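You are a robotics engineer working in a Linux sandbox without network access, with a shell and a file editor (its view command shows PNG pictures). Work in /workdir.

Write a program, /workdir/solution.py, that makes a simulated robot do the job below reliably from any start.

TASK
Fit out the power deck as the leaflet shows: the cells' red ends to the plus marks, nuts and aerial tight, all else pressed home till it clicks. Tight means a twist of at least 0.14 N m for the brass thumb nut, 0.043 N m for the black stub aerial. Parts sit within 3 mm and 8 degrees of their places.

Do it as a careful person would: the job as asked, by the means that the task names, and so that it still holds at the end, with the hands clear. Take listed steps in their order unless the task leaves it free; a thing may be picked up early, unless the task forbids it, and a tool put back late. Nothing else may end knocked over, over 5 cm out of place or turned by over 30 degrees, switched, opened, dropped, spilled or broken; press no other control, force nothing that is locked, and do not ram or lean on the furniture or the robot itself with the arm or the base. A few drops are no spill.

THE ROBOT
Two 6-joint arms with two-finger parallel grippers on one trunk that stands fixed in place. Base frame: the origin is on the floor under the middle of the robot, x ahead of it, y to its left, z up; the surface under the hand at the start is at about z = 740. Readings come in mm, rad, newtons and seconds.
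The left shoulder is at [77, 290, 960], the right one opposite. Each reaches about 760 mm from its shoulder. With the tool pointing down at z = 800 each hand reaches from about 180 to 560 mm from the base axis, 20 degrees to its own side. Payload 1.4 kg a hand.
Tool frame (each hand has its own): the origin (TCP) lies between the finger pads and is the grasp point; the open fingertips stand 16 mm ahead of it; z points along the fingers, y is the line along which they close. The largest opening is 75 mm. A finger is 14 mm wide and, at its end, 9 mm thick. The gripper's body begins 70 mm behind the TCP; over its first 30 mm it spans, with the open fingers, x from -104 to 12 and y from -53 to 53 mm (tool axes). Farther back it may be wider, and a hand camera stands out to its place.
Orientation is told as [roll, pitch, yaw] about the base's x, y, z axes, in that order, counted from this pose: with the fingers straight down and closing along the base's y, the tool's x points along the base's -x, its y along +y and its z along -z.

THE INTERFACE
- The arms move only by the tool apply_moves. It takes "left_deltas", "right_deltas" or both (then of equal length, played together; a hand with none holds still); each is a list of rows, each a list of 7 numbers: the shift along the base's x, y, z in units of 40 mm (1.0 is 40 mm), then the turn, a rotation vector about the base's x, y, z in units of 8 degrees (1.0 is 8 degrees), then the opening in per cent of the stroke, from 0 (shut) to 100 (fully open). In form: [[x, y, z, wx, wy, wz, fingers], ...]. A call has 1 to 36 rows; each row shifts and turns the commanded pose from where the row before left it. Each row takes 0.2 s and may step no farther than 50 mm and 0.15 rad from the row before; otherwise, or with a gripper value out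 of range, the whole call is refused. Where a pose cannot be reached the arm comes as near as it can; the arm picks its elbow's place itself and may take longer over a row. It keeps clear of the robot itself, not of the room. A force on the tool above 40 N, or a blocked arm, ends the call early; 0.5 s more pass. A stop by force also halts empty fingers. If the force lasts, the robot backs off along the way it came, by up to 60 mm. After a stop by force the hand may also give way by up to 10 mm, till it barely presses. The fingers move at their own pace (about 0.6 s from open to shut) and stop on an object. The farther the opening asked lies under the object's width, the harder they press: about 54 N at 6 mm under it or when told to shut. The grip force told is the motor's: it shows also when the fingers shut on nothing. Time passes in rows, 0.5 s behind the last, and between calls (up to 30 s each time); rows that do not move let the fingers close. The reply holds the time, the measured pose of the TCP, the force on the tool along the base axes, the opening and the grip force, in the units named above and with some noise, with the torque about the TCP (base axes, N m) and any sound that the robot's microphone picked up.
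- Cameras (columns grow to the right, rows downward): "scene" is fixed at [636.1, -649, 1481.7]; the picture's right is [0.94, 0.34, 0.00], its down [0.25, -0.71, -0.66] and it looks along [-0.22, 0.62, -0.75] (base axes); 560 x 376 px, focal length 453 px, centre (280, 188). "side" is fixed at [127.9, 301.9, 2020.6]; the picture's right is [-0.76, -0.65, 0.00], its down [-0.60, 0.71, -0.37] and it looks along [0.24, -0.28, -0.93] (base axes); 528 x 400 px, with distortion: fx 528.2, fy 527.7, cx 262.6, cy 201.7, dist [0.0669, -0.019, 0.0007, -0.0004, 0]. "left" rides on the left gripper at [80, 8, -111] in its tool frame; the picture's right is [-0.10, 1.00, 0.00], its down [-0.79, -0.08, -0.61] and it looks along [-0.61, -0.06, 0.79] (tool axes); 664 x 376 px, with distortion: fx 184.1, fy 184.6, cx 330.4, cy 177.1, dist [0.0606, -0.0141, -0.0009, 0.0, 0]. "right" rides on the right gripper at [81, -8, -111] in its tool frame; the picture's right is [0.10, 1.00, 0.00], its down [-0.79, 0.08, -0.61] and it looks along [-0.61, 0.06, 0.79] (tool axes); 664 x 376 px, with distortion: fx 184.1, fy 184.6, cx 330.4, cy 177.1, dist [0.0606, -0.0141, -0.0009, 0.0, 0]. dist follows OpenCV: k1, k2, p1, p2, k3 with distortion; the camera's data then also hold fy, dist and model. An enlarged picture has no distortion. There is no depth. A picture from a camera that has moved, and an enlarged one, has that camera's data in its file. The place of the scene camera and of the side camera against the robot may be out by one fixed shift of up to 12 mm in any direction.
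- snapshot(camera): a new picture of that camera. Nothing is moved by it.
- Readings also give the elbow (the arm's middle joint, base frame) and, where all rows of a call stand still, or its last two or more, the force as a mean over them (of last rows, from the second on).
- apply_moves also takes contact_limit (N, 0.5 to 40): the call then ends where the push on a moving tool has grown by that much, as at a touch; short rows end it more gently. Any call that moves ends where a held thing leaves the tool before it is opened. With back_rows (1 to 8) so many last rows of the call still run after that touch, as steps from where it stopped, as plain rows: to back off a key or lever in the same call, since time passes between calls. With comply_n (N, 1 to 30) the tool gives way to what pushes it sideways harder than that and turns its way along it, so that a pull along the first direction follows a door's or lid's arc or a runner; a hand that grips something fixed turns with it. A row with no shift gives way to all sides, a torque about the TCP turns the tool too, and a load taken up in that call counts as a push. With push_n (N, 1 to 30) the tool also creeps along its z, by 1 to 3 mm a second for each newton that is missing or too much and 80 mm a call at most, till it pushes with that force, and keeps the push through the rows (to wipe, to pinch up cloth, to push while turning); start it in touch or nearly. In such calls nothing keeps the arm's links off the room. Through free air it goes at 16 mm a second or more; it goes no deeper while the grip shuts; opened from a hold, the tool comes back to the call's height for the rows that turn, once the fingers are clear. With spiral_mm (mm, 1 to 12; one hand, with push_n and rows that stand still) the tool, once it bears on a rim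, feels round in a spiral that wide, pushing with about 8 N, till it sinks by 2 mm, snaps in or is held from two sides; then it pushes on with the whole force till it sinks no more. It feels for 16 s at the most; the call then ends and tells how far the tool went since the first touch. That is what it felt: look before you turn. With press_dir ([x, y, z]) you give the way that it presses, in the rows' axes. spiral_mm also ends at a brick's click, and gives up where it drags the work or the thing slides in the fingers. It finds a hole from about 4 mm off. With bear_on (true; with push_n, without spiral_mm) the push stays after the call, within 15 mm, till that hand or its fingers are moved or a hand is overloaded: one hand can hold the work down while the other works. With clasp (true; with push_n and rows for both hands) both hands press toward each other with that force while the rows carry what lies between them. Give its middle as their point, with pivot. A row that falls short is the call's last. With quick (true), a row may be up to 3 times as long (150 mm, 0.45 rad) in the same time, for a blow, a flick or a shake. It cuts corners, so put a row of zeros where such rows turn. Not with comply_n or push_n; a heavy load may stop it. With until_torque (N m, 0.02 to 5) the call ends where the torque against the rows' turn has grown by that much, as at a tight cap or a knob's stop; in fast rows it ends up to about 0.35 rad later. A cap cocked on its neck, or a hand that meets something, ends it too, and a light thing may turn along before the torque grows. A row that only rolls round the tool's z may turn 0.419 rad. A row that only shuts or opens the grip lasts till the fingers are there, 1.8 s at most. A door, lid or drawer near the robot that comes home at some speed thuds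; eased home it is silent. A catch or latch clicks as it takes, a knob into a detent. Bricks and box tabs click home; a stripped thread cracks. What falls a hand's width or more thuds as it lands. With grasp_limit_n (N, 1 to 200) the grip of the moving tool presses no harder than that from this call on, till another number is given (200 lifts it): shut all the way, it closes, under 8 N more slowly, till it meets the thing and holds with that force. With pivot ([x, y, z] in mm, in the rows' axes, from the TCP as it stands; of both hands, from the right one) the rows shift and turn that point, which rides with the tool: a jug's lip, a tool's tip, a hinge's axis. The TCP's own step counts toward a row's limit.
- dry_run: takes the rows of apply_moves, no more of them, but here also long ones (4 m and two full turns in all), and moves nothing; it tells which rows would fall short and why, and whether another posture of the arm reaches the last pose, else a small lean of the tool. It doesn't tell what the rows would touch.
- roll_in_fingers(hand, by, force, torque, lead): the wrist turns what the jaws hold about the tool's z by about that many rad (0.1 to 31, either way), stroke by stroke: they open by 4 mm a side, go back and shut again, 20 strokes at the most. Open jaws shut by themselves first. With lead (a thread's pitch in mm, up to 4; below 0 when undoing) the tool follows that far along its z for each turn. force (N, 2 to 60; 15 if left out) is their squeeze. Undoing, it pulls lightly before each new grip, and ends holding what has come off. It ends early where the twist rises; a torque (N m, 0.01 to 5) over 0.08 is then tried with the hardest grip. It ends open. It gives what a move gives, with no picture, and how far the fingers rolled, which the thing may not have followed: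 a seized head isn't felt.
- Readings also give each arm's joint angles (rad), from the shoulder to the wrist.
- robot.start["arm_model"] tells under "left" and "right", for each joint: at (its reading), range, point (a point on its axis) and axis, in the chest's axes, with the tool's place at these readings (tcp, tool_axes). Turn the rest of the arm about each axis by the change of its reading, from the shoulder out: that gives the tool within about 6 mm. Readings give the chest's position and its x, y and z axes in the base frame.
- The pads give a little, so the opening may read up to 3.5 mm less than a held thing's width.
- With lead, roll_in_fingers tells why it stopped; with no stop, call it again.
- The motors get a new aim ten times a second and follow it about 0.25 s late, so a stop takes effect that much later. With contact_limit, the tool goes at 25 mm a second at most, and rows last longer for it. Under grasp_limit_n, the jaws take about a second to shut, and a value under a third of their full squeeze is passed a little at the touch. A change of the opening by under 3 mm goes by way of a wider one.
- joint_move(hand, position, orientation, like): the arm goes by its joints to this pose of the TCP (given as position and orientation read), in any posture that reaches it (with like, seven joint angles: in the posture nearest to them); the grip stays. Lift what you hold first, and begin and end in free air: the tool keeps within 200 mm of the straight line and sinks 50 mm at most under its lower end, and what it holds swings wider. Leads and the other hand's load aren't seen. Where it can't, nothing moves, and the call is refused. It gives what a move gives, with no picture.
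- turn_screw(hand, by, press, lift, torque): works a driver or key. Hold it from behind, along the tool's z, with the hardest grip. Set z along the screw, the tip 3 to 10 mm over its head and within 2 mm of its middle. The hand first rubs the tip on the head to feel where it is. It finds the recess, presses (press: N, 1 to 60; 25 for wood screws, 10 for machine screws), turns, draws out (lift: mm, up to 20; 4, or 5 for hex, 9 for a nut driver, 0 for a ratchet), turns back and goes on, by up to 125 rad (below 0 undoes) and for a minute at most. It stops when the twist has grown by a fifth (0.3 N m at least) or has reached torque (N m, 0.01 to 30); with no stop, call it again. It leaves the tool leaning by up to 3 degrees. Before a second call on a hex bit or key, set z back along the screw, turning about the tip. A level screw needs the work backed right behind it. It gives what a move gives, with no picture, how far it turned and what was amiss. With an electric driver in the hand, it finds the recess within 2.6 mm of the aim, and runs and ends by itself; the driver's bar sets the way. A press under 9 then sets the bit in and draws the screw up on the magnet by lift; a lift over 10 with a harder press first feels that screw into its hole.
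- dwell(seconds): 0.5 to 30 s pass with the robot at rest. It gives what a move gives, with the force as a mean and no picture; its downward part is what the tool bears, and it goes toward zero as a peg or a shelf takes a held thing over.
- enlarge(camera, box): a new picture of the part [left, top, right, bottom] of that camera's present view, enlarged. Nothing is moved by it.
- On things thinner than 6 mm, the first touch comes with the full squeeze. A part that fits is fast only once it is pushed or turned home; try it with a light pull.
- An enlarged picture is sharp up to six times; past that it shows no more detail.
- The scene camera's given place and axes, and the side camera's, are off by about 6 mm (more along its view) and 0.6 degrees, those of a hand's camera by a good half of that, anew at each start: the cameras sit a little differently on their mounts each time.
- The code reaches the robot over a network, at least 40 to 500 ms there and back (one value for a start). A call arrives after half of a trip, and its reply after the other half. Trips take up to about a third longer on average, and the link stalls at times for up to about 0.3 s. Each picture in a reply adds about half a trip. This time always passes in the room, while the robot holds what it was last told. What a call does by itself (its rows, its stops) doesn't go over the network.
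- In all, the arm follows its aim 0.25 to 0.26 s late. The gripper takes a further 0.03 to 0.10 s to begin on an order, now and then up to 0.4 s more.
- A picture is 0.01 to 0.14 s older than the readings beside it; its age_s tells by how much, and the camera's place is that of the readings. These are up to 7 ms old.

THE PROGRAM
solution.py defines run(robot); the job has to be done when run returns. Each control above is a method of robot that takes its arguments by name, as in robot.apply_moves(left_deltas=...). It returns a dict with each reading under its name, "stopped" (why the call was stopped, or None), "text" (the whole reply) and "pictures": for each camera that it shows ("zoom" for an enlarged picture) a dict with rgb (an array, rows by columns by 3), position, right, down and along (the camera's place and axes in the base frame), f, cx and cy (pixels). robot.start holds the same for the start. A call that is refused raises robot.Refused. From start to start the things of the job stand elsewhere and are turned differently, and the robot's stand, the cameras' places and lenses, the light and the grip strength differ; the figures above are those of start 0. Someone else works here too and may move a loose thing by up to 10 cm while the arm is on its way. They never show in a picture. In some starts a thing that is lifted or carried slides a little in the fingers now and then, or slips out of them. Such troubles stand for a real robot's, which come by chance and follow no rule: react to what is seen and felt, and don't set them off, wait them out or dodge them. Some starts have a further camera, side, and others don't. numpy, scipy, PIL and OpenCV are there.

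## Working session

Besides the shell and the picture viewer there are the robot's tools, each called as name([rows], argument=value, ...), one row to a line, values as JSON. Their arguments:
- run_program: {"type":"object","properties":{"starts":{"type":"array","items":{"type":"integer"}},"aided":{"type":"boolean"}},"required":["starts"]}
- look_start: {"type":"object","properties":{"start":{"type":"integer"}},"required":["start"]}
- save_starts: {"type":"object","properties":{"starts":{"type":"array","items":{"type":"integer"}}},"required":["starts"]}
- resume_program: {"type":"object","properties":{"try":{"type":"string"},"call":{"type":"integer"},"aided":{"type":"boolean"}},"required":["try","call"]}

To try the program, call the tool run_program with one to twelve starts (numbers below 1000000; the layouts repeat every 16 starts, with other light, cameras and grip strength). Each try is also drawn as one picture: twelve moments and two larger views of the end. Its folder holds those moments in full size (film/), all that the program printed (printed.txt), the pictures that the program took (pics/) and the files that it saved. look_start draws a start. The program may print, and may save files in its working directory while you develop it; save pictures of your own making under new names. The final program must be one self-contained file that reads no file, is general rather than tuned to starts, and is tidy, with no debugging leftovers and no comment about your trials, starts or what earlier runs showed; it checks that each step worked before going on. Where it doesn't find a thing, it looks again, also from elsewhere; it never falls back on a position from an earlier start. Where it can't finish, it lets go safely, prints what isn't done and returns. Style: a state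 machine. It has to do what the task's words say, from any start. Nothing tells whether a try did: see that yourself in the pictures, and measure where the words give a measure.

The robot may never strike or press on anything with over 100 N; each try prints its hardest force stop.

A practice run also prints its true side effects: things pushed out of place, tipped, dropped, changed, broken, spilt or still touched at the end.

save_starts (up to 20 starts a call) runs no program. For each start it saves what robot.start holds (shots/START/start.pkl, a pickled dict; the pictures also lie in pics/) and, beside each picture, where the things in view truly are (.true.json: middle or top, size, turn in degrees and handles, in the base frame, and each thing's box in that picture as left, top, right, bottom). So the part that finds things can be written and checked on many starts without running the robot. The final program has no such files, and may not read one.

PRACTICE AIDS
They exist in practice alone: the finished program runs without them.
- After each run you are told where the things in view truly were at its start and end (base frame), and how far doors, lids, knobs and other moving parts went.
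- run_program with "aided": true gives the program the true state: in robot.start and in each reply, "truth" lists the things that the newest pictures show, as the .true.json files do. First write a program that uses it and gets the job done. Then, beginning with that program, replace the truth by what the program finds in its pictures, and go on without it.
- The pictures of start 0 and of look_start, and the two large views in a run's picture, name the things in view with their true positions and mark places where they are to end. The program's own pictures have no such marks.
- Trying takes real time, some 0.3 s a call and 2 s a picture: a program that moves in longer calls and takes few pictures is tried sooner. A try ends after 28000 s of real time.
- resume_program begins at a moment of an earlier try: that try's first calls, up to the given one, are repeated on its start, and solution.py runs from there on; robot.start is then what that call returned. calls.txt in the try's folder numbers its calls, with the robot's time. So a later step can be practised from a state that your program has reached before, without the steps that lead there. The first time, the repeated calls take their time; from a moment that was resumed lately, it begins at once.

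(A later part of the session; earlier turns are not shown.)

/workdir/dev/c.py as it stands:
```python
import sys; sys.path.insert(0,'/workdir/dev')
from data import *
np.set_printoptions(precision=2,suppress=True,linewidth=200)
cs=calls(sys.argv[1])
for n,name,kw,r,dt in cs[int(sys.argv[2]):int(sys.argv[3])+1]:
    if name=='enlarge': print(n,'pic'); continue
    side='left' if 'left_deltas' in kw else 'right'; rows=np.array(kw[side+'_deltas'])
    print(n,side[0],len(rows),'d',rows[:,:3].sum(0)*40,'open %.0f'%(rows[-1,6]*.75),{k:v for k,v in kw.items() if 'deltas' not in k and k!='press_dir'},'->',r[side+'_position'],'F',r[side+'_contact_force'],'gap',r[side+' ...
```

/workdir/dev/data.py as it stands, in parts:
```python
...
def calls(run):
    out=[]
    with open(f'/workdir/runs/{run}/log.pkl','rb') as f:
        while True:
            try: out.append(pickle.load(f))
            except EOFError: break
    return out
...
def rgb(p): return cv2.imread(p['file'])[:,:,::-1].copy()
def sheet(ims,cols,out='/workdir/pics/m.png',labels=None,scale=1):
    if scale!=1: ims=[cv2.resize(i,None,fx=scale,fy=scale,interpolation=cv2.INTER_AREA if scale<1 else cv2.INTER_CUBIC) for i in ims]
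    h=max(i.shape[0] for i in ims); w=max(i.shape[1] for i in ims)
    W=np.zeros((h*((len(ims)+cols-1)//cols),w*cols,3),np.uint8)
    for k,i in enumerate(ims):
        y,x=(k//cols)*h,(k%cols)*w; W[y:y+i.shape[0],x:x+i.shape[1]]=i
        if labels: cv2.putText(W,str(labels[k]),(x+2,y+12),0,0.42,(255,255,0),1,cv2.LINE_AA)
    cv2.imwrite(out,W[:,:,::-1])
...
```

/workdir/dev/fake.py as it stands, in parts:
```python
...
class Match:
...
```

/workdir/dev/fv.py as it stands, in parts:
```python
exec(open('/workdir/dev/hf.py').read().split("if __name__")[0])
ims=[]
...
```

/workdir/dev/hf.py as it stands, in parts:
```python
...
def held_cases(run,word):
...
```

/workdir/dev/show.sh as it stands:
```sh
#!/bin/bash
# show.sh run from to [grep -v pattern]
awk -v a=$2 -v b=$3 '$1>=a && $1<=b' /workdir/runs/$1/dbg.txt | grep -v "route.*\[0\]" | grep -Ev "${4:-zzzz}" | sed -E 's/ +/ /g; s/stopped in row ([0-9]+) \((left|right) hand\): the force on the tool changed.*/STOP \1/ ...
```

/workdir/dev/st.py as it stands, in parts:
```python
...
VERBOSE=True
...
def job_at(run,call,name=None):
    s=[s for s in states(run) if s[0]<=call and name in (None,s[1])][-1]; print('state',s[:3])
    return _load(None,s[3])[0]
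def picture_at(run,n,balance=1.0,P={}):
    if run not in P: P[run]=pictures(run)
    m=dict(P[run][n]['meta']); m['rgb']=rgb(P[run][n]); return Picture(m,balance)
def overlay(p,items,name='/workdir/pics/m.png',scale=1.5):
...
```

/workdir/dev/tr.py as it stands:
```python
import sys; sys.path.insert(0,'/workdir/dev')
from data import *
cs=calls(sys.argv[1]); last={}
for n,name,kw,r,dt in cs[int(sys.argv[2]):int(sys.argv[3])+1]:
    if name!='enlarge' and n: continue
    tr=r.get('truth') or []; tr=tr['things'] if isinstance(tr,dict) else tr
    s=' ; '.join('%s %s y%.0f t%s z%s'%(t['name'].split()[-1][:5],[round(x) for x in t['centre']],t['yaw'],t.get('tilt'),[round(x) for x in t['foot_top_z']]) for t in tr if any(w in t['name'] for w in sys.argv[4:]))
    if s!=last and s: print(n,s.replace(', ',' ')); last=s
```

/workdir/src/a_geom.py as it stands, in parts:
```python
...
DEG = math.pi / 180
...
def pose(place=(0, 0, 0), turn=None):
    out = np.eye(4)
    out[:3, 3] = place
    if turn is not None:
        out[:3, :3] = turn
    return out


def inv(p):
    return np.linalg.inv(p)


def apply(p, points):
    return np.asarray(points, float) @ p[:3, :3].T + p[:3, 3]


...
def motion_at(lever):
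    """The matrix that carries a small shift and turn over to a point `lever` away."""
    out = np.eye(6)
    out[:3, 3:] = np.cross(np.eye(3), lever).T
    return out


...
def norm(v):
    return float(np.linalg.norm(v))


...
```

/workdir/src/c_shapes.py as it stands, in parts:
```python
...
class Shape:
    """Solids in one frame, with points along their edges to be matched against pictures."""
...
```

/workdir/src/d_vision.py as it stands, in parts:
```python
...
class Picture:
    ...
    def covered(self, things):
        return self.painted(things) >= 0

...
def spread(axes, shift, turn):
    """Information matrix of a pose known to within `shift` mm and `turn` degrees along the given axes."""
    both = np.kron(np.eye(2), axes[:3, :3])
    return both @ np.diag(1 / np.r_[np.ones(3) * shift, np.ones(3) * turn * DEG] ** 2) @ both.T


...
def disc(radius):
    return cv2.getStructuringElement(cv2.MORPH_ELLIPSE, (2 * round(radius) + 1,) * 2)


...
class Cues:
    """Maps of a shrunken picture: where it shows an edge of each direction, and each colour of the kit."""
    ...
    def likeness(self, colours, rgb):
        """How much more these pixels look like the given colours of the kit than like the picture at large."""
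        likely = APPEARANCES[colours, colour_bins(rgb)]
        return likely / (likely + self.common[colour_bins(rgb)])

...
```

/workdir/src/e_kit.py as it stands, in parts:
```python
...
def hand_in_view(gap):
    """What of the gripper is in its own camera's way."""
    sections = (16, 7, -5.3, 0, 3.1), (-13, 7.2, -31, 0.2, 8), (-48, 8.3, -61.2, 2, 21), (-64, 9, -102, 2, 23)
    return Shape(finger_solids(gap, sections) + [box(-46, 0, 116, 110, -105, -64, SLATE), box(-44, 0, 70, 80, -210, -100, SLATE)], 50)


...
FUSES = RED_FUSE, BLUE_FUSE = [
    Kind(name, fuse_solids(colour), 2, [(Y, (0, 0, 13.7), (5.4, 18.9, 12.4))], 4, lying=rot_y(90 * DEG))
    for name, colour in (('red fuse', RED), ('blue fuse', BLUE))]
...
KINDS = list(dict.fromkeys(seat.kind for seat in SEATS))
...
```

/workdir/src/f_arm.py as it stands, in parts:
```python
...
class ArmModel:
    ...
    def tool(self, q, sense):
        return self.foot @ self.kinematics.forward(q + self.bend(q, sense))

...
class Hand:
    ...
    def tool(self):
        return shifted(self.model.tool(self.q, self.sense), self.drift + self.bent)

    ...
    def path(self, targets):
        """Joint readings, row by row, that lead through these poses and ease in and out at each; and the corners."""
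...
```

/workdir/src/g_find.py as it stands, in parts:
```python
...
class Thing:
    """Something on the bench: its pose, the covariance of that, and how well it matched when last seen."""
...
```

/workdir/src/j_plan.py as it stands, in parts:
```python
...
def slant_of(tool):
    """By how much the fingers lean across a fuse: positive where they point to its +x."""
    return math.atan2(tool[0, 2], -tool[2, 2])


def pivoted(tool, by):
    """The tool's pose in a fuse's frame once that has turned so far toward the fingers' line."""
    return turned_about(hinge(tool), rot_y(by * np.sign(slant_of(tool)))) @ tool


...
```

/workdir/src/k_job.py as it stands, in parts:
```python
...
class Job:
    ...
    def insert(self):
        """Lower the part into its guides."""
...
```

View /workdir/pics/m.png

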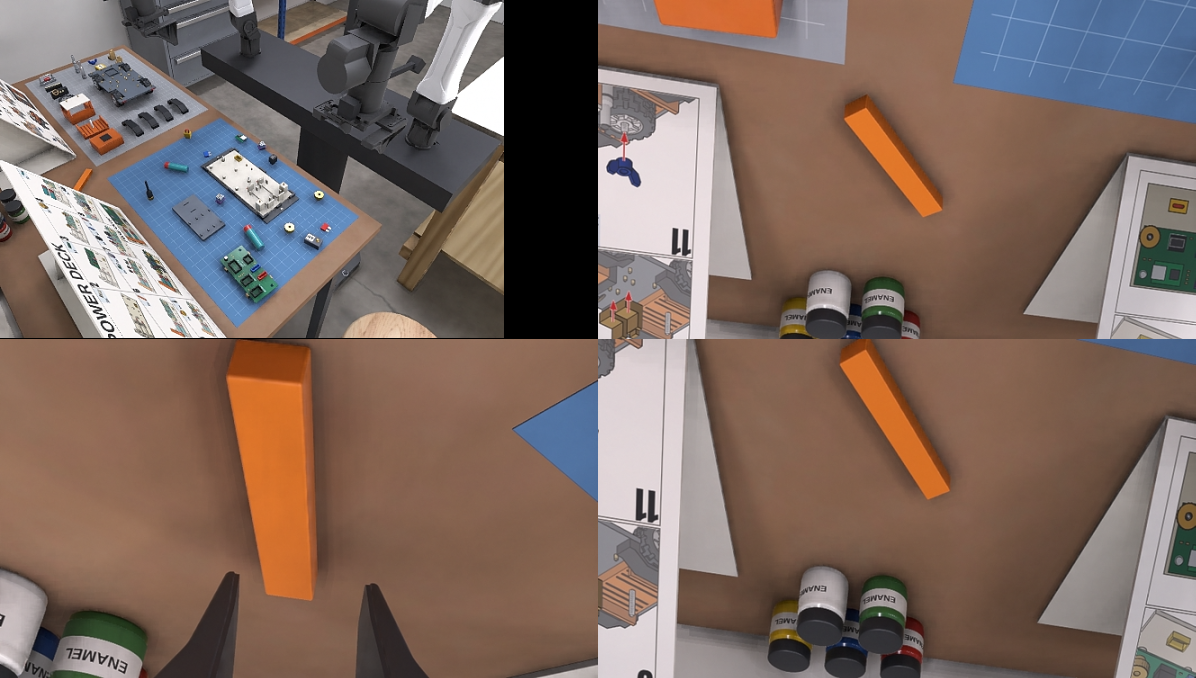

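```bash
cd /workdir; export OPENBLAS_NUM_THREADS=1; python3 - <<'E'
import sys,numpy as np
sys.path.insert(0,'dev')
from data import *
cs=calls('021_start114')
for n in range(373,386):
    r=cs[n][3]
    if 'right_position' in r: print(n,r['right_wrist_torque'],r['right_contact_force'],r['right_orientation'],r['right_joint angles'],(np.array(cs[n][2]['right_deltas'])[:,3:6].sum(0)*8).round(1))
print(cs[378][3]['stopped']); print(cs[380][3]['stopped'])
E
```

```text
373 [0.02, -0.05, 0.0] [-6.1, -0.7, 1.0] [-0.192, -0.613, 0.691] [0.077, 1.288, 0.0, 0.62, 0.616, 1.4, -0.499] [-0.2  0.   2.5]
374 [-0.01, 0.01, -0.02] [-5.2, 0.1, -0.2] [-0.183, -0.604, 0.687] [0.077, 1.292, 0.0, 0.627, 0.616, 1.4, -0.499] [-0.  0. -0.]
375 [0.02, 0.02, -0.02] [1.8, 1.0, -0.1] [-0.185, -0.606, 0.688] [0.077, 1.292, 0.0, 0.625, 0.618, 1.4, -0.499] [-0.  0. -0.]
376 [0.01, -0.03, -0.02] [-4.4, -0.5, 0.8] [-0.187, -0.608, 0.691] [0.08, 1.321, 0.0, 0.574, 0.635, 1.4, -0.499] [ 0. -0. -0.]
377 [-0.07, 0.01, -0.02] [-22.5, -1.0, 6.5] [-0.204, -0.626, 0.703] [0.082, 1.346, 0.0, 0.527, 0.634, 1.401, -0.499] [ 0. -0. -0.]
378 [-0.03, -0.03, -0.03] [-3.7, -0.8, -2.4] [-0.194, -0.599, 0.693] [0.08, 1.36, 0.0, 0.534, 0.641, 1.408, -0.503] [ 0.3 -1.4  0.1]
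379 [-0.03, 0.04, 0.0] [5.4, -0.2, -0.3] [-0.183, -0.59, 0.689] [0.08, 1.318, 0.0, 0.534, 0.696, 1.407, -0.503] [-0. -0. -0.]
380 [-0.01, 0.05, 0.0] [-1.2, 0.5, -1.3] [-0.154, -0.553, 0.674] [0.08, 1.309, 0.0, 0.522, 0.761, 1.407, -0.503] [-0.  0. -0.]
381 [0.0, 0.07, -0.01] [-7.3, -1.2, -1.1] [-0.131, -0.523, 0.663] [0.08, 1.288, 0.0, 0.539, 0.799, 1.407, -0.503] [-0.  0. -0.]
382 [-0.02, 0.05, 0.05] [4.9, 0.2, 0.3] [-0.114, -0.501, 0.654] [0.08, 1.276, 0.0, 0.527, 0.85, 1.407, -0.503] [-0.  0. -0.]
383 [-0.01, 0.07, 0.0] [5.0, 0.2, 0.7] [-0.094, -0.475, 0.646] [0.08, 1.265, 0.0, 0.538, 0.881, 1.407, -0.504] [-0.  0. -0.]
384 [0.0, 0.01, 0.04] [-3.7, -1.0, -3.4] [-0.063, -0.429, 0.632] [0.082, 1.267, 0.0, 0.524, 0.948, 1.407, -0.503] [-0.  0. -0.]
385 [-0.01, 0.08, 0.02] [3.2, 0.2, 1.1] [0.007, -0.704, 0.047] [0.122, 0.33, 0.0, 1.442, 0.667, 1.611, 0.058] [  8.8 -13.  -30.8]
stopped in row 1 (right hand): the force on the tool passed its limit at 40 N (the readings are from after the stop); the commanded pose is now the measured one
stopped in row 3 (right hand): the force on the tool passed its limit at 40 N (the readings are from after the stop); the commanded pose is now the measured one
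```

```bash
cd /workdir; export OPENBLAS_NUM_THREADS=1; W=200 dev/show.sh 021_start125 1066 1100 'sight|push |   stroke' | cut -c1-170; python3 dev/c.py 021_start125 1070 1080; python3 dev/sum.py 021_start125
```

```text
1066 said snap
1066 at [-0.5 0.32 0.28] [0. 0.14 0.32] F [ 0.8 -0.2 4.2] lag [-0.41 -0.19 -2.63]
1067 pressed True 0.27 [0.7 0.6 5.3]
1071 result arming link 0.78 [ 0.47 -0.25 -0.36] [-0.85 -0.02 0.06] True
1071 == choose t 2069.7 cpu 630
1073 observe right [108.91 142.23 22.19] [('aerial', 0.9)]
1073 plan aerial right tilt 0.0 cost 0.15 seat [ 9. 0. 15.1] width 13.8 [-0. 0. 26.5] 0.3
1073 route right [25, 3, 25, 18, 16, 7, 16]
1074 TROUBLE Trouble('the arm fell short')
1075 == choose t 2089.2 cpu 633
1076 TROUBLE Trouble('the arm fell short')
1078 observe right [ 425. -170. -9.] []
1080 observe right [485. -20. -9.] []
1083 observe left [-450. 140. -9.] []
1083 == choose t 2107.8 cpu 635
1085 observe left [110.6 141.13 22.17] []
1087 observe left [110. 140. -9.] [('aerial', 0.88)]
1087 == choose t 2115.5 cpu 637
1089 observe left [ 71.56 145.68 2.65] [('aerial', 0.9)]
1089 plan aerial left tilt 33.75 cost 4.32 seat None width 13.8 [-8.33 0. 26.47] 0.3
1089 route left [0, 0]
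1091 close 0.65 0.77 [ 0.95 -0.03 -0.92 0.36 0.01 -1.86] lowest -0.91
1070 r 5 d [ 0.18 -0.22 30.14] open 17 {} -> [356.9, -36.3, 812.8] F [-1.1, -1.4, 0.5] gap 16.5 0.1  
1071 pic
1072 r 16 d [ 91.39 -70.33 175.81] open 12 {} -> [448.5, -106.5, 989.0] F [2.3, 1.9, 1.0] gap 11.7 0.1  
1073 pic
1074 r 28 d [  74.43   36.76 -190.72] open 25 {} -> [534.6, -60.0, 803.1] F [-2.4, -1.7, -2.5] gap 24.8 0.1  
1075 r 3 d [ 0.19 -0.07 25.  ] open 25 {} -> [521.4, -68.0, 822.8] F [4.1, 2.2, -0.8] gap 24.8 0.0  
1076 r 24 d [-88.43 -47.11 161.32] open 12 {} -> [434.3, -117.3, 983.4] F [-1.3, -1.2, -1.7] gap 11.6 0.0  
1077 r 17 d [-178.2  -282.22  -70.78] open 12 {} -> [256.1, -398.7, 913.7] F [1.5, -0.5, -1.3] gap 11.6 0.0  
1078 pic
1079 r 6 d [118.78 -41.45  10.57] open 12 {} -> [374.8, -439.5, 925.0] F [-2.2, 0.8, -1.5] gap 11.6 0.1  
1080 pic
--- 021_start125 o*13 
 78 boar L0(0.5) @ 108:=0.65/0.1/F o 
 111 nut L0(0.4) @ 157:=0.67/4.4/F s*9 t*2 207:=0.71/0.2/T o 
 210 nut L0(0.4) @ 247:=0.53/4.0/F s*9 t*3 297:=0.65/0.1/T o 
 301 cell R45(3.4)> o 
 326 cell L0(0.1) @ 352:snap 356:=0.87/-0.5/T o 
 359 cell R22(1.4) @ 393:snap 397:=0.59/0.2/T o 
 399 clam R22(1.2) 425:snap @ 431:=0.97/0.7/T o 
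 433 char R8(1.3) 452:snap @ 458:=0.84/0.8/T o 
 460 driv R0(0.1) T:a pose is out 474:r12> o 
 486 driv R45(4.6) o 
 496 driv R0(0.3) 
 498 driv L0(0.0) 511:r7 527:snap @ 536:=0.89/1.5/T o 
 539 driv R0(0.1) 565:snap @ 572:=0.79/1.1/T o 
 575 fuse L82(7.0)> o 
 599 fuse L41(3.5) 614:P 630:r16 632:P 646:r3 @ 667:snap 671:=0.74/0.2/T o 
 673 fuse L68(6.9) 688:P 704:r64 706:P 725:r64 727:P 747:r64 749:P 770:r51 772:P 788:r12 791:r11 793:r9 795:r6 797:r2 799:r3 801:r4 803:r13 805:P 817:r13 819:P 829:r13 831:P 841:r13 843:P 853:GIVEUP(many tries) o 
 858 rela R0(0.2) @*6 967:r7 @*2 1002:snap 1006:=0.9/0.7/T o 
 1009 rece L0(1.8) 1031:snap @ 1036:=0.8/0.1/T o 
 1038 link R0(0.0) 1066:snap @ 1071:=0.78/-0.4/T o 
 1073 aeri R0(0.1) T:the arm fell *2 o*6 
 1089 aeri L34(4.3)> o 
 1114 aeri L0(0.1) 1146:pop @ 1156:=0.78/3.3/F s*4 t*4 1188:=0.8/0.3/T 1195:snap 1206:push 1209:=0.61/-0.2/T
```

```bash
cd /workdir; export OPENBLAS_NUM_THREADS=1; W=200 dev/show.sh 021_start115 570 705 'sight|   stroke|route' | cut -c1-130 | awk '/push /{if(++k%3)next} {print}' | head -70; python3 dev/tr.py 021_start115 570 705 charger | cut -c1-100
```

```text
573 result clamp 1.0 [-0.4 -0.27 0.94] [1.26 0.44 0.33] True
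573 == choose t 1135.2 cpu 247
575 observe right [198.05 13.77 -0.73] [('charger', 0.95), ('driver', 0.92)]
575 plan charger right tilt 0.0 cost 0.51 seat [26. 14. 1.7] width 13.9 [-7. -0. 25.9] 0.3
577 close 0.95 0.96 [ 1.03 0.48 0.76 -0.46 0.08 0.17] lowest 0.8
583 pick miss [ 0.34 0.4 -0.48] touch False False gap 12.6 [0.72 0.22 0.52]
586 held 0.81 0.97 [ 0.24 -0.08 -1.16 -0.25 -0.65 0.84] 12.6 False
586 align [ 1.45 -2.36 10.77 0.78 0.07 -1.1 ] [0. 0.]
588 held 0.8 0.93 [ 0.13 -0.03 0.18 -0.03 1.51 0.13] 12.6 False
588 align [ 0.26 -0.08 -0.46 -1.15 0.04 -0.38] [0. 0.]
593 said snap
594 at [0.87 0.34 0.62] [ 0.18 -1.37 -0.3 ] F [0.8 1.1 8. ] lag [-0.1 -0.01 -2.6 ]
595 pressed True 0.52 [1.4 1.2 7.4]
596 said pop
599 result charger 0.86 [0.21 0.26 0.9 ] [0.3 0.27 0.52] False
607 push 42.85 [-0.9 2. 15.5] [ 0.64 1.6 -6.87] 0.2
610 push 42.75 [-4. 2.2 27.4] [ 2.25 2.98 -11.22] 0.2
613 push 39.67 [-2.8 2.3 30.1] [ 4.69 4.95 -13.82] 0.2
613 pushed False [-2.8 2.3 30.1]
616 result charger 0.89 [0.28 0.2 0.73] [0.37 0.43 0.38] False
625 push 42.98 [-1.3 2. 19.3] [ 0.98 1.72 -7.05] 0.0
628 push 42.78 [-2.6 2.5 26.7] [ 2.35 3.28 -12. ] 0.0
631 push 39.3 [-2.1 4.7 30.6] [ 4.81 5.78 -13.98] 0.0
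631 pushed False [-2.1 4.7 30.6]
634 result charger 0.87 [0.28 0.23 0.58] [0.41 0.44 0.26] False
634 review cell
642 push 37.21 [-0.8 -0.4 8.8] [ 1.24 -0.19 -6.51] 0.0
645 push 37.39 [ 2.8 0.5 19.1] [ 2.21 0.36 -11.72] 0.0
648 push 37.39 [ 2. -1.9 25.4] [ 3.52 0.89 -16.47] 0.0
651 push 35.02 [ 1.8 -2.9 29.7] [ 5.64 3.36 -19.41] 0.0
654 push 31.9 [ 1.6 -3.6 31.5] [ 7.53 5.22 -21.81] 0.0
654 pushed False [ 1.6 -3.6 31.5]
657 result cell 0.72 [ 0.21 -0.21 -0.47] [-0.41 -0.74 -0.54] False
657 review cell
667 push 37.71 [ 0.6 -1.6 14.7] [ 1.11 1.2 -8.74] 0.2
670 push 38.0 [ 4.6 -1.3 22.9] [ 2.17 1.87 -14.06] 0.2
673 push 36.57 [ 4.5 -2.3 29.7] [ 4.23 4.04 -17.68] 0.2
675 pushed False [ 2.4 -4.6 30.7]
678 result cell 0.78 [ 0.06 -0.22 -0.46] [-0.02 -0.63 0.33] False
678 review clamp
685 said snap
687 push 49.88 [-1. -1.3 8.5] [ 1.01 0.73 -6.25] 0.0
690 push 49.98 [ 2.1 -1.2 17.5] [ 1.53 1.3 -11.36] 0.0
693 push 49.24 [ 3.4 -1.2 23.7] [ 2.88 2.58 -16.02] 0.0
696 push 48.04 [ 1.5 -3.6 29.2] [ 4.73 4.31 -19.87] 0.0
699 push 43.94 [ 1.2 -4.2 31.1] [ 6.54 6.57 -21.3 ] 0.0
699 pushed True [ 1.2 -4.2 31.1]
702 result clamp 1.0 [-0.33 -0.22 1.48] [1.75 1.69 0.55] True
702 == choose t 1290.8 cpu 285
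704 observe right [318.18 133.05 1.07] [('blue fuse', 0.83), ('driver', 0.76), ('driver', 0.68)]
704 plan driver right tilt 0.0 cost 0.04 seat [-44. 14. 1.7] width 13.9 [-0. -0. 27.1] 0.3
573 modul [343 -208 748] y-140 t0 z[740 756]
586 modul [364 -84 789] y-91 t1 z[781 797]
588 modul [362 -82 778] y-90 t1 z[770 786]
599 modul [363 -82 767] y-89 t0 z[759 775]
634 modul [363 -83 767] y-90 t0 z[759 775]
657 modul [363 -82 767] y-90 t0 z[759 775]
```

```bash
cd /workdir; export OPENBLAS_NUM_THREADS=1; W=200 dev/show.sh 021_start125 686 853 'sight|route|push ' | awk '/ stroke short/{if(++k%6)next} {print}' | cut -c1-150 | head -75; python3 dev/tr.py 021_start125 673 853 'red f' | cut -c1-100
```

```text
688 held 0.84 0.98 [ 0.28 0.08 0.89 -0.17 1.12 -0.02] 17.5 False
688 pivot wall [106. -55.4 -1.2] lean 55.0 slant 66.38 by 55.0 hinge [-1.69 0. 17.05] [ 4.74 0.05 14.25]
695 stroke short 14.47 rise -0.1 F [ 3.4 -1.81 -0.5 ] lag [-7.02 0.83 -1.17] 18.5 6.0
701 stroke short -2.84 rise 0.97 F [ 2. -1.01 -0.2 ] lag [-1.31 -0.46 -0.99] 18.5 6.6
704 held 0.22 0.73 [15.87 -0.85 9.8 0.02 54.25 0.23] 17.6 False
704 held 0.91 0.98 [ 0.79 -0.04 -0.33 0.32 2.02 -0.01] 17.6 False
704 now slant 64.36 tip [-9.4 0.05 22.3 ] tilt 52.86
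704 replan tilt 64.36 cost 4.96 [-26. -16. 1.7] True
706 held 0.89 1.0 [-0.82 -0.03 0.23 -0.18 -2.26 0.14] 17.6 False
706 pivot wall [106. -55.4 -3. ] lean 55.0 slant 66.62 by 55.0 hinge [-1.69 0. 17.05] [ 4.75 0.04 14.21]
714 stroke short 14.59 rise -0.2 F [ 5.29 -2.61 0.9 ] lag [-7.8 0.91 -2.42] 18.7 6.4
720 stroke short 10.93 rise -0.47 F [ 7.39 -3.12 -0.2 ] lag [-17.54 4.69 -4.9 ] 18.7 6.1
725 held 0.76 0.85 [ 0.48 -0.1 0.47 0.26 2.94 0.32] 17.4 False
725 now slant 63.69 tip [-9.74 -0.08 23. ] tilt 47.24
725 replan tilt 63.69 cost 4.74 [-26. -16. 1.7] True
727 held 0.92 1.0 [-0.54 0.05 -0.47 -0.03 -2.94 -0.15] 17.4 False
727 pivot wall [106. -55.4 -3. ] lean 55.0 slant 66.63 by 55.0 hinge [-1.69 0. 17.05] [ 4.7 0.07 14.21]
734 stroke short 14.76 rise 0.1 F [-0.69 2.3 0.7 ] lag [-4.18 2.2 -1.1 ] 18.3 6.6
740 stroke short 11.87 rise -1.0 F [ 7.59 -3.52 -1.6 ] lag [-14.45 6.86 -3.52] 18.3 7.1
747 held 0.79 0.88 [ 0.59 -0.07 0.44 0.22 3.07 0.24] 17.5 False
747 now slant 63.56 tip [-9.68 -0.1 22.97] tilt 47.25
747 replan tilt 63.56 cost 4.75 [-26. -16. 1.7] True
749 held 0.93 1.0 [-0.55 0.1 -0.44 -0.17 -2.93 -0.21] 17.5 False
749 pivot wall [106. -55.4 -3. ] lean 55.0 slant 66.49 by 55.0 hinge [-1.69 0. 17.05] [ 4.72 0.12 14.18]
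754 stroke short 16.36 rise -0.1 F [ 4.69 -2.61 -0.1 ] lag [-1.07 -0.21 0.27] 18.8 5.7
760 stroke short 12.2 rise 1.13 F [ 4.79 -2.11 0.5 ] lag [-9.68 2.33 -2.89] 18.8 6.2
766 stroke short 7.82 rise -2.47 F [ 7.59 -3.62 0.1 ] lag [-18.96 9.44 -6.5 ] 18.8 6.5
770 held 0.54 0.93 [-0.74 -0.06 1.26 -0.05 15.2 0.11] 17.4 False
770 now slant 51.28 tip [-10.97 -0.06 23.8 ] tilt 34.79
770 replan tilt 51.28 cost 2.45 [-26. -16. 1.7] True
772 held 0.62 0.92 [ 0.21 0.01 -0.23 -0.13 -0.06 0.16] 17.4 False
772 pivot wall [106. -55.4 -3. ] lean 45.0 slant 51.34 by 45.0 hinge [-0.45 0. 16.81] [ 2.08 0.09 12.71]
779 stroke short 11.05 rise -0.33 F [ 4.4 -1.01 -0.2 ] lag [-5.17 1.19 -1.16] 18.6 6.4
785 stroke short -0.68 rise 0.7 F [-0.29 2. 3.1 ] lag [-5.98 1.97 -2.54] 18.7 4.1
788 held 0.42 0.78 [14.83 -0.03 8.53 -0.6 39.17 0.34] 17.9 False
788 now slant 12.18 tip [ 4.07 -0.08 32.1 ] tilt 4.32
788 replan tilt 12.18 cost 1.1 [-26. -16. 1.7] False
791 held 0.37 0.61 [ 4.83 0.37 3.95 -0.01 -2.15 0.13] 17.9 False
791 held 0.45 0.74 [ 6.2 1.17 2.23 -0.54 1.45 0.19] 17.9 False
791 replan tilt 10.73 cost 0.74 [-26. -16. 1.7] False
793 held 0.44 0.71 [ 6.99 0.71 3.18 -0.52 2.11 -0.05] 17.9 False
793 replan tilt 8.65 cost 1.05 [-26. -16. 1.7] False
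795 held 0.41 0.68 [ 9.22 -0.26 2.42 0.07 2.23 -0.4 ] 17.9 False
795 replan tilt 6.43 cost 0.86 [-26. -16. 1.7] False
797 held 0.39 0.61 [ 2.25 0.28 3.92 -0.07 -3.45 0.14] 17.9 False
797 held 0.5 0.76 [ 3.32 0.66 11.13 -0.65 6.03 -0.02] 17.9 False
797 replan tilt 1.51 cost 0.0 [-26. -16. 1.7] False
799 held 0.41 0.67 [ 8.93 1.8 1.69 -1.03 1.35 1. ] 17.9 False
799 replan tilt 2.68 cost 0.01 [-26. -16. 1.7] False
801 held 0.42 0.69 [ 9.38 -0.34 -0.01 0.23 2.05 -0.38] 17.9 False
801 replan tilt 3.78 cost 0.02 [-26. -16. 1.7] False
803 held 0.31 0.52 [ 3.72 -0.22 2.72 0.07 -1.53 -0.18] 17.9 False
803 held 0.84 0.98 [ 0.19 -0.61 3.04 0.84 -15.55 0.4 ] 17.9 False
803 replan tilt 12.6 cost 1.08 [-26. -16. 1.7] True
805 held 0.14 0.77 [-1.8 -0.29 -3.28 0.08 2.31 -0.23] 17.9 False
805 held 0.14 0.78 [-1.36 -0.17 -5.33 0.02 2.17 -0.19] 17.9 False
805 pivot wall [ -0. -55.4 -3. ] lean 15.0 slant 12.49 by 12.49 hinge [ 0. 0. 14.65] [51.47 2.71 41.49]
813 stroke short 0.27 rise 0.13 F [ 3.59 -2.31 0.4 ] lag [-4.88 1.62 -0.15] 18.8 6.3
817 held 0.13 0.77 [ 1.33 -0.82 0.25 0.31 10.34 -0.46] 17.8 False
817 held 0.16 0.87 [ 0.66 -0.58 5.47 0.1 12.39 -0.49] 17.8 False
817 now slant 12.49 tip [48.29 3.06 55.78] tilt 14.35
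817 replan tilt 12.6 cost 1.08 [-26. -16. 1.7] True
819 held 0.16 0.85 [-7.32 -0.29 0.29 -0. -1.78 -0.41] 17.8 False
819 held 0.18 0.92 [-2.53 0.62 -5.53 -0.38 2.04 0.14] 17.8 False
819 pivot wall [ -0. -55.4 -3. ] lean 15.0 slant 12.49 by 12.49 hinge [ 0. 0. 14.65] [51.47 2.71 41.49]
829 held 0.13 0.77 [-0.44 -1.07 -0.36 0.43 10.4 -0.55] 17.9 False
829 held 0.12 0.63 [ -8.3 -1.08 -0.15 1. -24.85 0.23] 17.9 False
829 now slant 12.49 tip [48.29 3.06 55.78] tilt 15.2
829 replan tilt 12.6 cost 1.08 [-26. -16. 1.7] True
831 held 0.19 0.95 [-1.25 0.53 -3.42 -0.23 2.45 0.33] 17.9 False
831 held 0.19 0.95 [-0.8 0.59 -4.2 -0.33 3.57 0.2 ] 17.9 False
831 pivot wall [ -0. -55.4 -3. ] lean 15.0 slant 12.49 by 12.49 hinge [ 0. 0. 14.65] [51.47 2.71 41.49]
835 stroke short 5.51 rise 0.8 F [-0.15 -0.07 -0.01] lag [-0.58 -0.15 0.87] 18.5 6.7
841 held 0.14 0.78 [-0.13 0.34 -0.15 -0.33 6.35 -0.14] 17.8 False
841 held 0.1 0.64 [ 1.32 1.18 4.98 -1.35 17.99 -0.64] 17.8 False
673 fuse [354 289 743] y-163 t90 z[740 746]
688 fuse [313 -64 769] y179 t56 z[761 776]
704 fuse [332 -65 761] y-180 t57 z[754 769]
706 fuse [314 -66 765] y179 t59 z[757 772]
725 fuse [316 -62 760] y178 t52 z[751 768]
727 fuse [312 -64 762] y179 t59 z[755 770]
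747 fuse [317 -62 759] y177 t52 z[751 768]
749 fuse [313 -66 764] y179 t60 z[756 771]
770 fuse [316 -61 760] y176 t51 z[751 768]
772 fuse [310 -65 763] y178 t61 z[756 770]
788 fuse [319 -65 754] y-180 t16 z[744 764]
791 fuse [382 18 791] y90 t11 z[781 801]
793 fuse [383 13 789] y90 t12 z[779 799]
795 fuse [383 4 794] y90 t15 z[784 804]
797 fuse [383 -2 794] y90 t17 z[784 805]
799 fuse [381 -5 808] y90 t23 z[798 819]
801 fuse [382 -13 812] y91 t24 z[802 822]
803 fuse [384 -20 813] y92 t26 z[803 824]
805 fuse [361 37 797] y-179 t26 z[786 807]
817 fuse [365 42 785] y-178 t6 z[775 796]
819 fuse [358 39 793] y-178 t7 z[783 803]
829 fuse [363 42 783] y-178 t7 z[773 793]
831 fuse [359 40 796] y-178 t7 z[786 806]
841 fuse [364 40 786] y-178 t7 z[776 797]
843 fuse [359 40 794] y-178 t7 z[783 804]
853 fuse [364 40 786] y-178 t7 z[776 796]
```

```bash
cd /workdir; export OPENBLAS_NUM_THREADS=1; cat > /tmp/a.py <<'E'
exec(open('/workdir/dev/st.py').read())
run='021_start125'; ims=[]
for n,st in ((770,770),(772,772),(788,788),(791,791),(793,793),(803,803)):
    j=job_at(run,st); h=j.move.hand; p=picture_at(run,n,h.balance)
    ims.append(overlay(p,[(h.held.kind.shape,inv(h.model.mount)@h.held.pose)],None,1)[:,120:540])
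sheet(ims,3,scale=1.1)
E
python3 /tmp/a.py
```

```text
state (770, 'pivot', 'red fuse')
state (770, 'pivot', 'red fuse')
state (788, 'carry', 'red fuse')
state (791, 'carry', 'red fuse')
state (793, 'carry', 'red fuse')
state (803, 'pivot', 'red fuse')
```

View /workdir/pics/m.png

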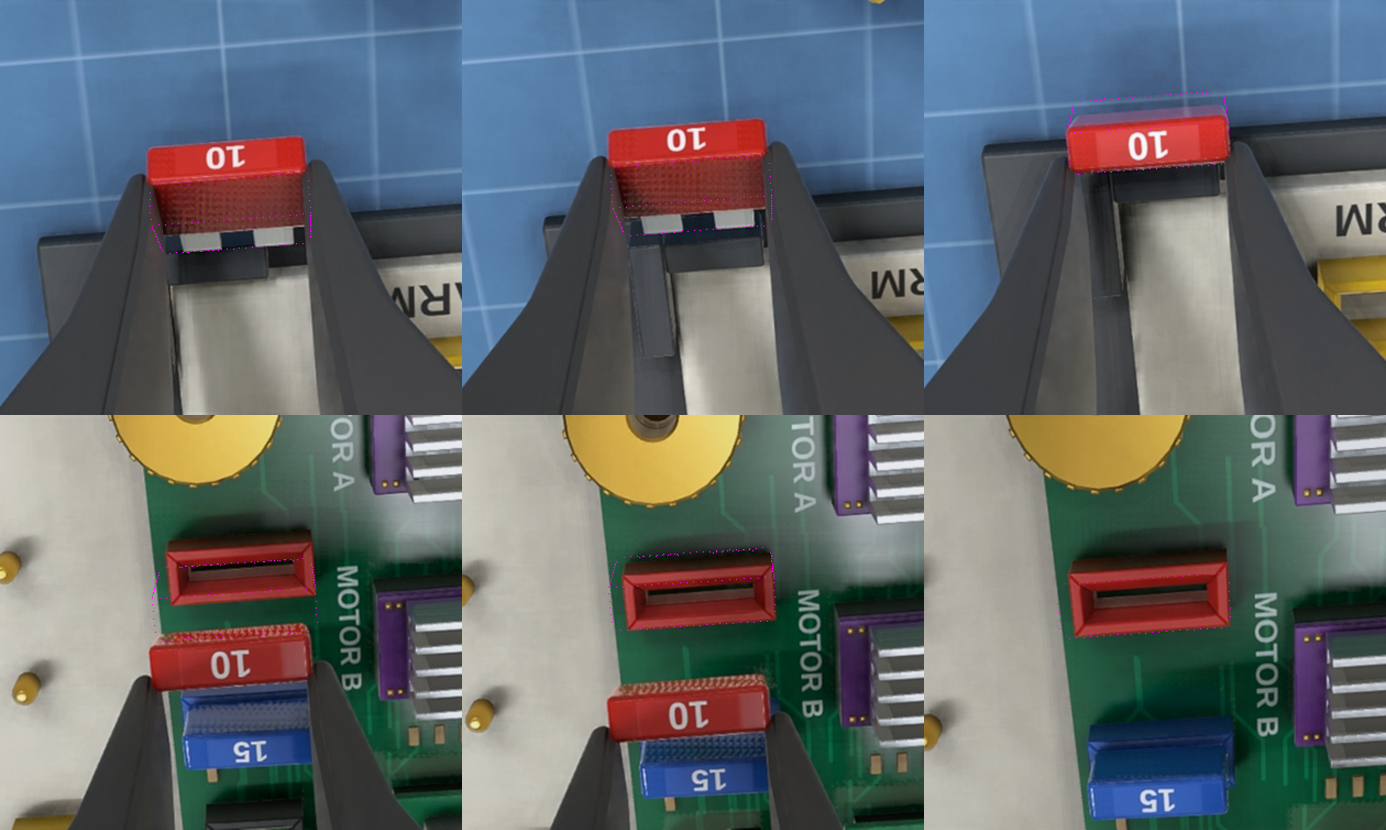

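```bash
cd /workdir; cat dev/hf.py; sed -n 1,200p src/c_shapes.py | grep -n "def \|class \|PALETTE" 
```

```text
# replays measure_held on the saved pictures of held parts: python3 dev/hf.py word run...
exec(open('/workdir/dev/st.py').read()); VERBOSE=False; cv2.setNumThreads(1)
import os; SUP=float(os.environ.get('SUP',.4)); RND=float(os.environ.get('RND',.6))
for K,c in zip(FUSES,(RED,BLUE)): K.shape=Shape([box(0,0,5.4,18.9,7.5,19.9,c,RND)]+fuse_solids(c)[1:],.8)
def held_cases(run,word):
    cs=calls(run); S=states(run); L=open(f'/workdir/runs/{run}/dbg.txt').read().split('\n'); seen=set()
    for l in L:
        w=l.split()
        if len(w)>1 and w[1]=='held' and int(w[0]) not in seen:
            k=int(w[0]); seen.add(k); s=[s for s in S if s[0]<k][-1]
            if not s[2] or word not in s[2]: continue
            job=_load(None,s[3])[0]; h=job.move.hand
            for c in cs[s[0]+1:k]:
                if c[1]!='enlarge': h.note(c[3])
            p=picture_at(run,k,h.balance); h.look=lambda *a,p=p:p
            tr=[t for t in cs[k][3]['truth'] if s[2] in t['name']]
            after=any(x.startswith(f'{k} guesses') for x in L)
            yield k,s[1],job,h,tr,after,cs[k][3]['truth']
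if __name__=='__main__':
  for run in sys.argv[2:]:
    out=[]
    for k,state,job,h,tr,after,_ in held_cases(run,sys.argv[1]):
        before=inv(h.held.pose)
        job.measure_held(1.5 if after else 2,guesses=[inv(pivoted(before,by)) for by in np.arange(0,job.move.stroke.angle+.3,.14)] if after else ())
        tilt=math.acos((h.tool@h.held.pose)[2,2])/DEG
        if tr: out.append('%d%s:%.0f/%s%s'%(k,'*'*after,tilt,tr[0]['tilt'],' !!' if abs(tilt-tr[0]['tilt'])>4 else ''))
    print(run,sum('!!' in o for o in out),'of',len(out),' '.join(o for o in out if '!!' in o))
7:PALETTE = np.array([(215, 212, 200), (230, 230, 235), (180, 185, 195), (88, 95, 110), (55, 58, 68), (36, 37, 42),
12: BLUE, PURPLE, WOOD) = range(len(PALETTE))
15:class Solid:
18:    def __init__(self, lower, upper, colour, rounding=0.0, smooth=False, trust=1.0, crease=0.4):
25:    def placed(self, where):
28:    def normals(self):
37:    def faces(self):
42:def box(x, y, width, depth, z0, z1, colour, rounding=0.0, **look):
47:def cylinder(x, y, diameter, z0, z1, colour, rounding=0.0, top=None, sides=24, **look):
55:def socket(x, y, width, depth, z0, z1, colour, wall=2.5, lead=1.2, **look):
63:def patch(x, y, width, depth, z, colour, trust=1.0):
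68:def spot(x, y, diameter, z, colour, trust=1.0):
73:class Shape:
76:    def __init__(self, solids, spacing=1.2, counts=None):
104:    def cloud(self):
110:    def edges_from(self, eye):
122:    def crossings(self, origins, directions, grow=0.0):
132:    def surface_from(self, eye, count):
141:    def hides(self, points, eye, grow=0.0):
145:    def distance(self, points):
```

```bash
cd /workdir; export OPENBLAS_NUM_THREADS=1; sed -n 104,148p src/c_shapes.py; cat > dev/hr.py <<'E'
# candidates for held fuses: python3 dev/hr.py out run...
exec(open('/workdir/dev/hf.py').read().split("if __name__")[0].replace("for K,c in zip(FUSES","for K,c in zip(()"))
res=[]
for run in sys.argv[2:]:
    for k,state,job,h,tr,after,_ in held_cases(run,'fuse'):
        load=h.held; mid=apply(load.pose,[0,0,13.7])
        if not tr or abs(mid[0])>12 or mid[2]>26: continue
        view=job.bench.view(h,None,0,deck_hides=False); tool=h.tool; before=inv(load.pose); s0=slant_of(before)/DEG; cand=[]
        for s in np.arange(-12,abs(s0)+25,6):
            where=inv(pivoted(before,(abs(s0)-s)*DEG))
            lever=motion_at((tool@where)[:3,3]-apply(tool,[0,0,10])); cov=np.linalg.inv(spread(tool,[2,.4,2],[1,2,1]))
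            m=Match(view,Thing(load.kind,tool@where,lever@cov@lever.T),search=True)
            cand.append(dict(s=s*np.sign(s0),pose=m.thing.pose,inhand=inv(tool)@m.thing.pose,guess=where,support=m.fit.support,score=m.fit.score,agreement=m.agreement,tilt=math.acos(m.thing.pose[2,2])/DEG))
        res.append(dict(run=run,k=k,state=state,kind=load.kind.name,true=tr[0]['tilt'],tr=tr[0],s0=s0,cand=cand,camera=view.camera,balance=h.balance,gap=h.gap,mount=h.model.mount,tool=tool,deck=job.bench.deck))
    pickle.dump(res,open(sys.argv[1],'wb')); print(run,len(res),flush=True)
E
(timeout 570 python3 dev/hr.py /tmp/hr0.pkl 021_start11{2,3,4,5,6,7} > /tmp/hr0.txt 2>&1 &); timeout 570 python3 dev/hr.py /tmp/hr1.pkl 021_start125 021_start11{8,9} 021_start12{1,3,4}; cat /tmp/hr0.txt
```

```text
    def cloud(self):
        """Points all over the shape, for keeping clear of it."""
        size = np.ptp(self.corners, axis=0)
        top, _ = self.surface_from(self.corners.mean(0) + [0, 0, 2000], int(size[0] * size[1] / 14))
        return np.vstack([(self.points + self.rounding[:, None] * (self.face_a + self.face_b) / 2)[::2], top])

    def edges_from(self, eye):
        """Every edge point as it shows from `eye`, its outward direction and its weight (0 if it faces away)."""
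        view = eye - self.points
        sees_a, sees_b = (self.face_a * view).sum(1) > 0, (self.face_b * view).sum(1) > 0
        middle = self.face_a + self.face_b
        middle /= np.linalg.norm(middle, axis=1, keepdims=True)
        outward = np.cross(self.tangents, view)
        outward /= np.linalg.norm(outward, axis=1, keepdims=True) * np.where((outward * middle).sum(1) < 0, -1, 1)[:, None]
        outline = sees_a != sees_b
        points = self.points + self.rounding[:, None] * np.where(outline[:, None], outward, middle)
        return points, outward, self.trust * np.where(outline, 1.0, self.crease * sees_a), outline

    def crossings(self, origins, directions, grow=0.0):
        """Where rays enter and leave each solid, in lengths of their direction vectors."""
        normals = self.planes[:, :3].T.astype(np.float32)
        room = (self.planes[:, 3] + grow).astype(np.float32) - origins.astype(np.float32) @ normals
        speed = directions.astype(np.float32) @ normals
        speed[speed == 0] = 1e-9
        when = room / speed
        return (np.maximum.reduceat(np.where(speed < 0, when, -np.inf), self.first_plane, axis=1),
                np.minimum.reduceat(np.where(speed > 0, when, np.inf), self.first_plane, axis=1))

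    def surface_from(self, eye, count):
        """Points scattered over what shows from `eye`, and the solids that they lie on."""
        low, high = self.corners.min(0), self.corners.max(0)
        rays = low + (high - low) * (np.arange(3 * count)[:, None] * [0.8191725, 0.6710436, 0.5497005] % 1) - eye
        enter, leave = self.crossings(eye[None], rays, 0.08)
        enter = np.where(enter < leave, enter, np.inf)
        hit = np.resize(np.flatnonzero(np.isfinite(enter.min(1))), count)
        return eye + rays[hit] * enter[hit].min(1, keepdims=True), enter[hit].argmin(1)

    def hides(self, points, eye, grow=0.0):
        enter, leave = self.crossings(points, eye - points, grow)
        return ((enter < leave) & (leave > 0.001) & (enter < 1)).any(1)

    def distance(self, points):
        """About how far each point lies outside the shape; negative inside."""
        outside = self.planes.astype(np.float32) @ np.vstack([points.T, -np.ones(len(points))]).astype(np.float32)
        return np.min([part.max(0) for part in np.split(outside, self.first_plane[1:])], axis=0)
021_start125 19
021_start118 26
021_start119 38
021_start121 49
021_start123 65
021_start124 70
021_start112 15
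021_start113 27
021_start114 36
021_start115 47
021_start116 59
021_start117 70
```

```bash
cd /workdir; export OPENBLAS_NUM_THREADS=1; cat > /tmp/b.py <<'E'
exec(open('/workdir/dev/st.py').read()); VERBOSE=False
R=pickle.load(open('/tmp/hr0.pkl','rb'))+pickle.load(open('/tmp/hr1.pkl','rb'))
K={k.name:k for k in KINDS}; ims=[]
for r in R:
    p=picture_at(r['run'],r['k'],r['balance']); kind=K[r['kind']]; body=Shape(kind.shape.solids[:1]); col=kind.shape.solids[0].colour
    hidden=p.covered([(hand_in_view(round(r['gap'])),inv(r['mount']),1.0)])
    cues=Cues(p,2,16,hidden); like=cues.likeness(np.array(col),p.soft)
    r['like']=like; closed=cv2.morphologyEx(like,cv2.MORPH_CLOSE,disc(8))
    for c in r['cand']:
        ins=p.covered([(body,inv(r['camera'])@c['pose'],0)])&~hidden
        c['area']=ins.sum(); c['mean']=closed[ins].mean() if ins.any() else 0; c['mean0']=like[ins].mean() if ins.any() else 0
        c['move']=norm((apply(c['inhand'],[0,0,15])-apply(c['guess'],[0,0,15])))
    if r['k']%7==0 and len(ims)<24: ims+= [p.rgb.clip(0,255).astype(np.uint8)[60:316,200:464],np.dstack([(closed*255).astype(np.uint8)]*3)[60:316,200:464]]
    del r['like']
pickle.dump(R,open('/tmp/hr.pkl','wb')); sheet(ims,6,scale=.8)
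E
python3 /tmp/b.py; cat > /tmp/c.py <<'E'
import pickle,numpy as np
R=pickle.load(open('/tmp/hr.pkl','rb'))
def ev(name,f):
    e=[max(r['cand'],key=f)['tilt']-r['true'] for r in R]; bad=[f"{r['run'][-3:]}:{r['k']}:{x:.0f}" for r,x in zip(R,e) if abs(x)>5]
    print(name,len(bad),'med %.1f'%np.median(np.abs(e)),' '.join(bad[:14]))
ev('oracle',lambda c:0) if 0 else None
print('oracle',sum(min(abs(c['tilt']-r['true']) for c in r['cand'])>5 for r in R),len(R))
ev('support',lambda c:c['support']); ev('agree',lambda c:c['agreement']); ev('s*a',lambda c:c['support']*c['agreement'])
for t in (.3,.45,.6):
    ev(f'region{t}',lambda c:c['area']*(c['mean']-t))
    ev(f'region{t}*score',lambda c:c['area']*(c['mean']-t)*c['score']**2)
    ev(f'region{t}*support',lambda c:c['area']*max(c['mean']-t,0)*c['support'])
    ev(f'mean{t}*support',lambda c:max(c['mean']-t,0)*c['support'])
E
python3 /tmp/c.py
```

```text
oracle 0 140
support 27 med 0.8 112:634:7 113:647:-29 113:728:20 114:614:-22 114:639:-28 114:662:11 115:781:-18 115:851:54 115:871:12 116:682:5 116:708:-12 117:555:-28 117:641:10 125:788:-8
agree 69 med 4.1 112:634:7 112:660:-11 112:747:-11 112:777:16 112:784:22 113:622:-69 113:647:-11 113:665:14 113:693:10 113:728:-16 113:749:25 113:753:20 114:639:-11 114:662:11
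s*a 30 med 0.9 112:634:7 112:747:-11 113:647:-11 113:728:-10 113:753:20 114:614:-22 114:639:-28 114:662:11 115:781:-18 115:804:9 115:851:6 116:647:16 116:708:-12 117:555:-11
region0.3 83 med 9.7 112:634:7 112:660:-11 112:693:6 112:695:18 112:723:-9 112:765:22 112:777:11 112:780:13 112:784:13 113:622:7 113:647:-11 113:689:7 113:693:10 113:728:-11
region0.3*score 35 med 0.9 112:634:7 113:647:-11 113:728:-11 113:753:13 114:614:6 114:639:-11 114:662:11 115:781:-11 115:853:6 115:871:12 116:649:7 116:653:6 116:682:5 116:708:-11
region0.3*support 31 med 0.8 112:634:7 113:647:-11 113:689:7 113:728:-10 113:753:14 114:614:6 114:639:-28 114:662:11 115:781:-18 115:867:21 115:871:12 116:653:12 116:682:5 116:708:-12
mean0.3*support 35 med 0.9 112:634:7 112:660:-11 112:747:-11 113:647:-11 113:728:-10 114:614:6 114:639:-11 114:662:11 115:781:-11 115:851:6 115:853:8 115:871:12 116:682:5 116:708:-12
region0.45 88 med 10.6 112:634:-84 112:660:-11 112:693:6 112:695:18 112:723:-9 112:747:-11 112:765:22 112:775:5 112:777:16 112:780:13 112:784:13 113:622:-88 113:647:-11 113:689:7
region0.45*score 42 med 1.0 112:634:7 112:660:-11 112:747:-11 113:647:-11 113:728:-11 113:753:13 114:614:6 114:639:-11 114:662:11 115:781:-11 115:851:6 115:853:6 115:871:12 116:624:-20
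region0.45*support 36 med 0.9 112:634:7 112:660:-11 112:747:-11 113:647:-11 113:689:7 113:728:-10 113:753:14 114:614:6 114:639:-11 114:662:11 115:781:-11 115:871:12 116:624:-20 116:653:12
mean0.45*support 37 med 0.9 112:634:7 112:660:-11 112:747:-11 113:647:-11 113:728:-10 114:614:6 114:639:-11 114:662:11 115:781:-11 115:851:6 115:853:8 115:871:12 116:624:-20 116:708:-12
region0.6 89 med 10.4 112:634:-84 112:660:-11 112:693:6 112:695:18 112:723:-9 112:747:-11 112:765:22 112:775:5 112:777:16 112:780:13 112:784:22 113:622:8 113:647:-11 113:689:7
region0.6*score 49 med 1.6 112:634:7 112:660:-11 112:747:-11 112:765:15 112:777:16 112:784:22 113:647:-11 113:728:-11 114:614:6 114:639:-11 114:662:11 115:781:-11 115:833:-49 115:851:6
region0.6*support 45 med 1.1 112:634:7 112:660:-11 112:747:-11 112:777:16 112:784:22 113:647:-11 113:689:7 113:728:-10 114:614:6 114:639:-11 114:662:11 115:781:-11 115:853:8 115:871:12
mean0.6*support 48 med 1.2 112:634:7 112:660:-11 112:747:-11 112:765:15 112:777:16 112:784:22 113:647:-11 113:728:-10 114:614:8 114:639:-11 114:662:11 115:781:-11 115:833:-49 115:851:6
```

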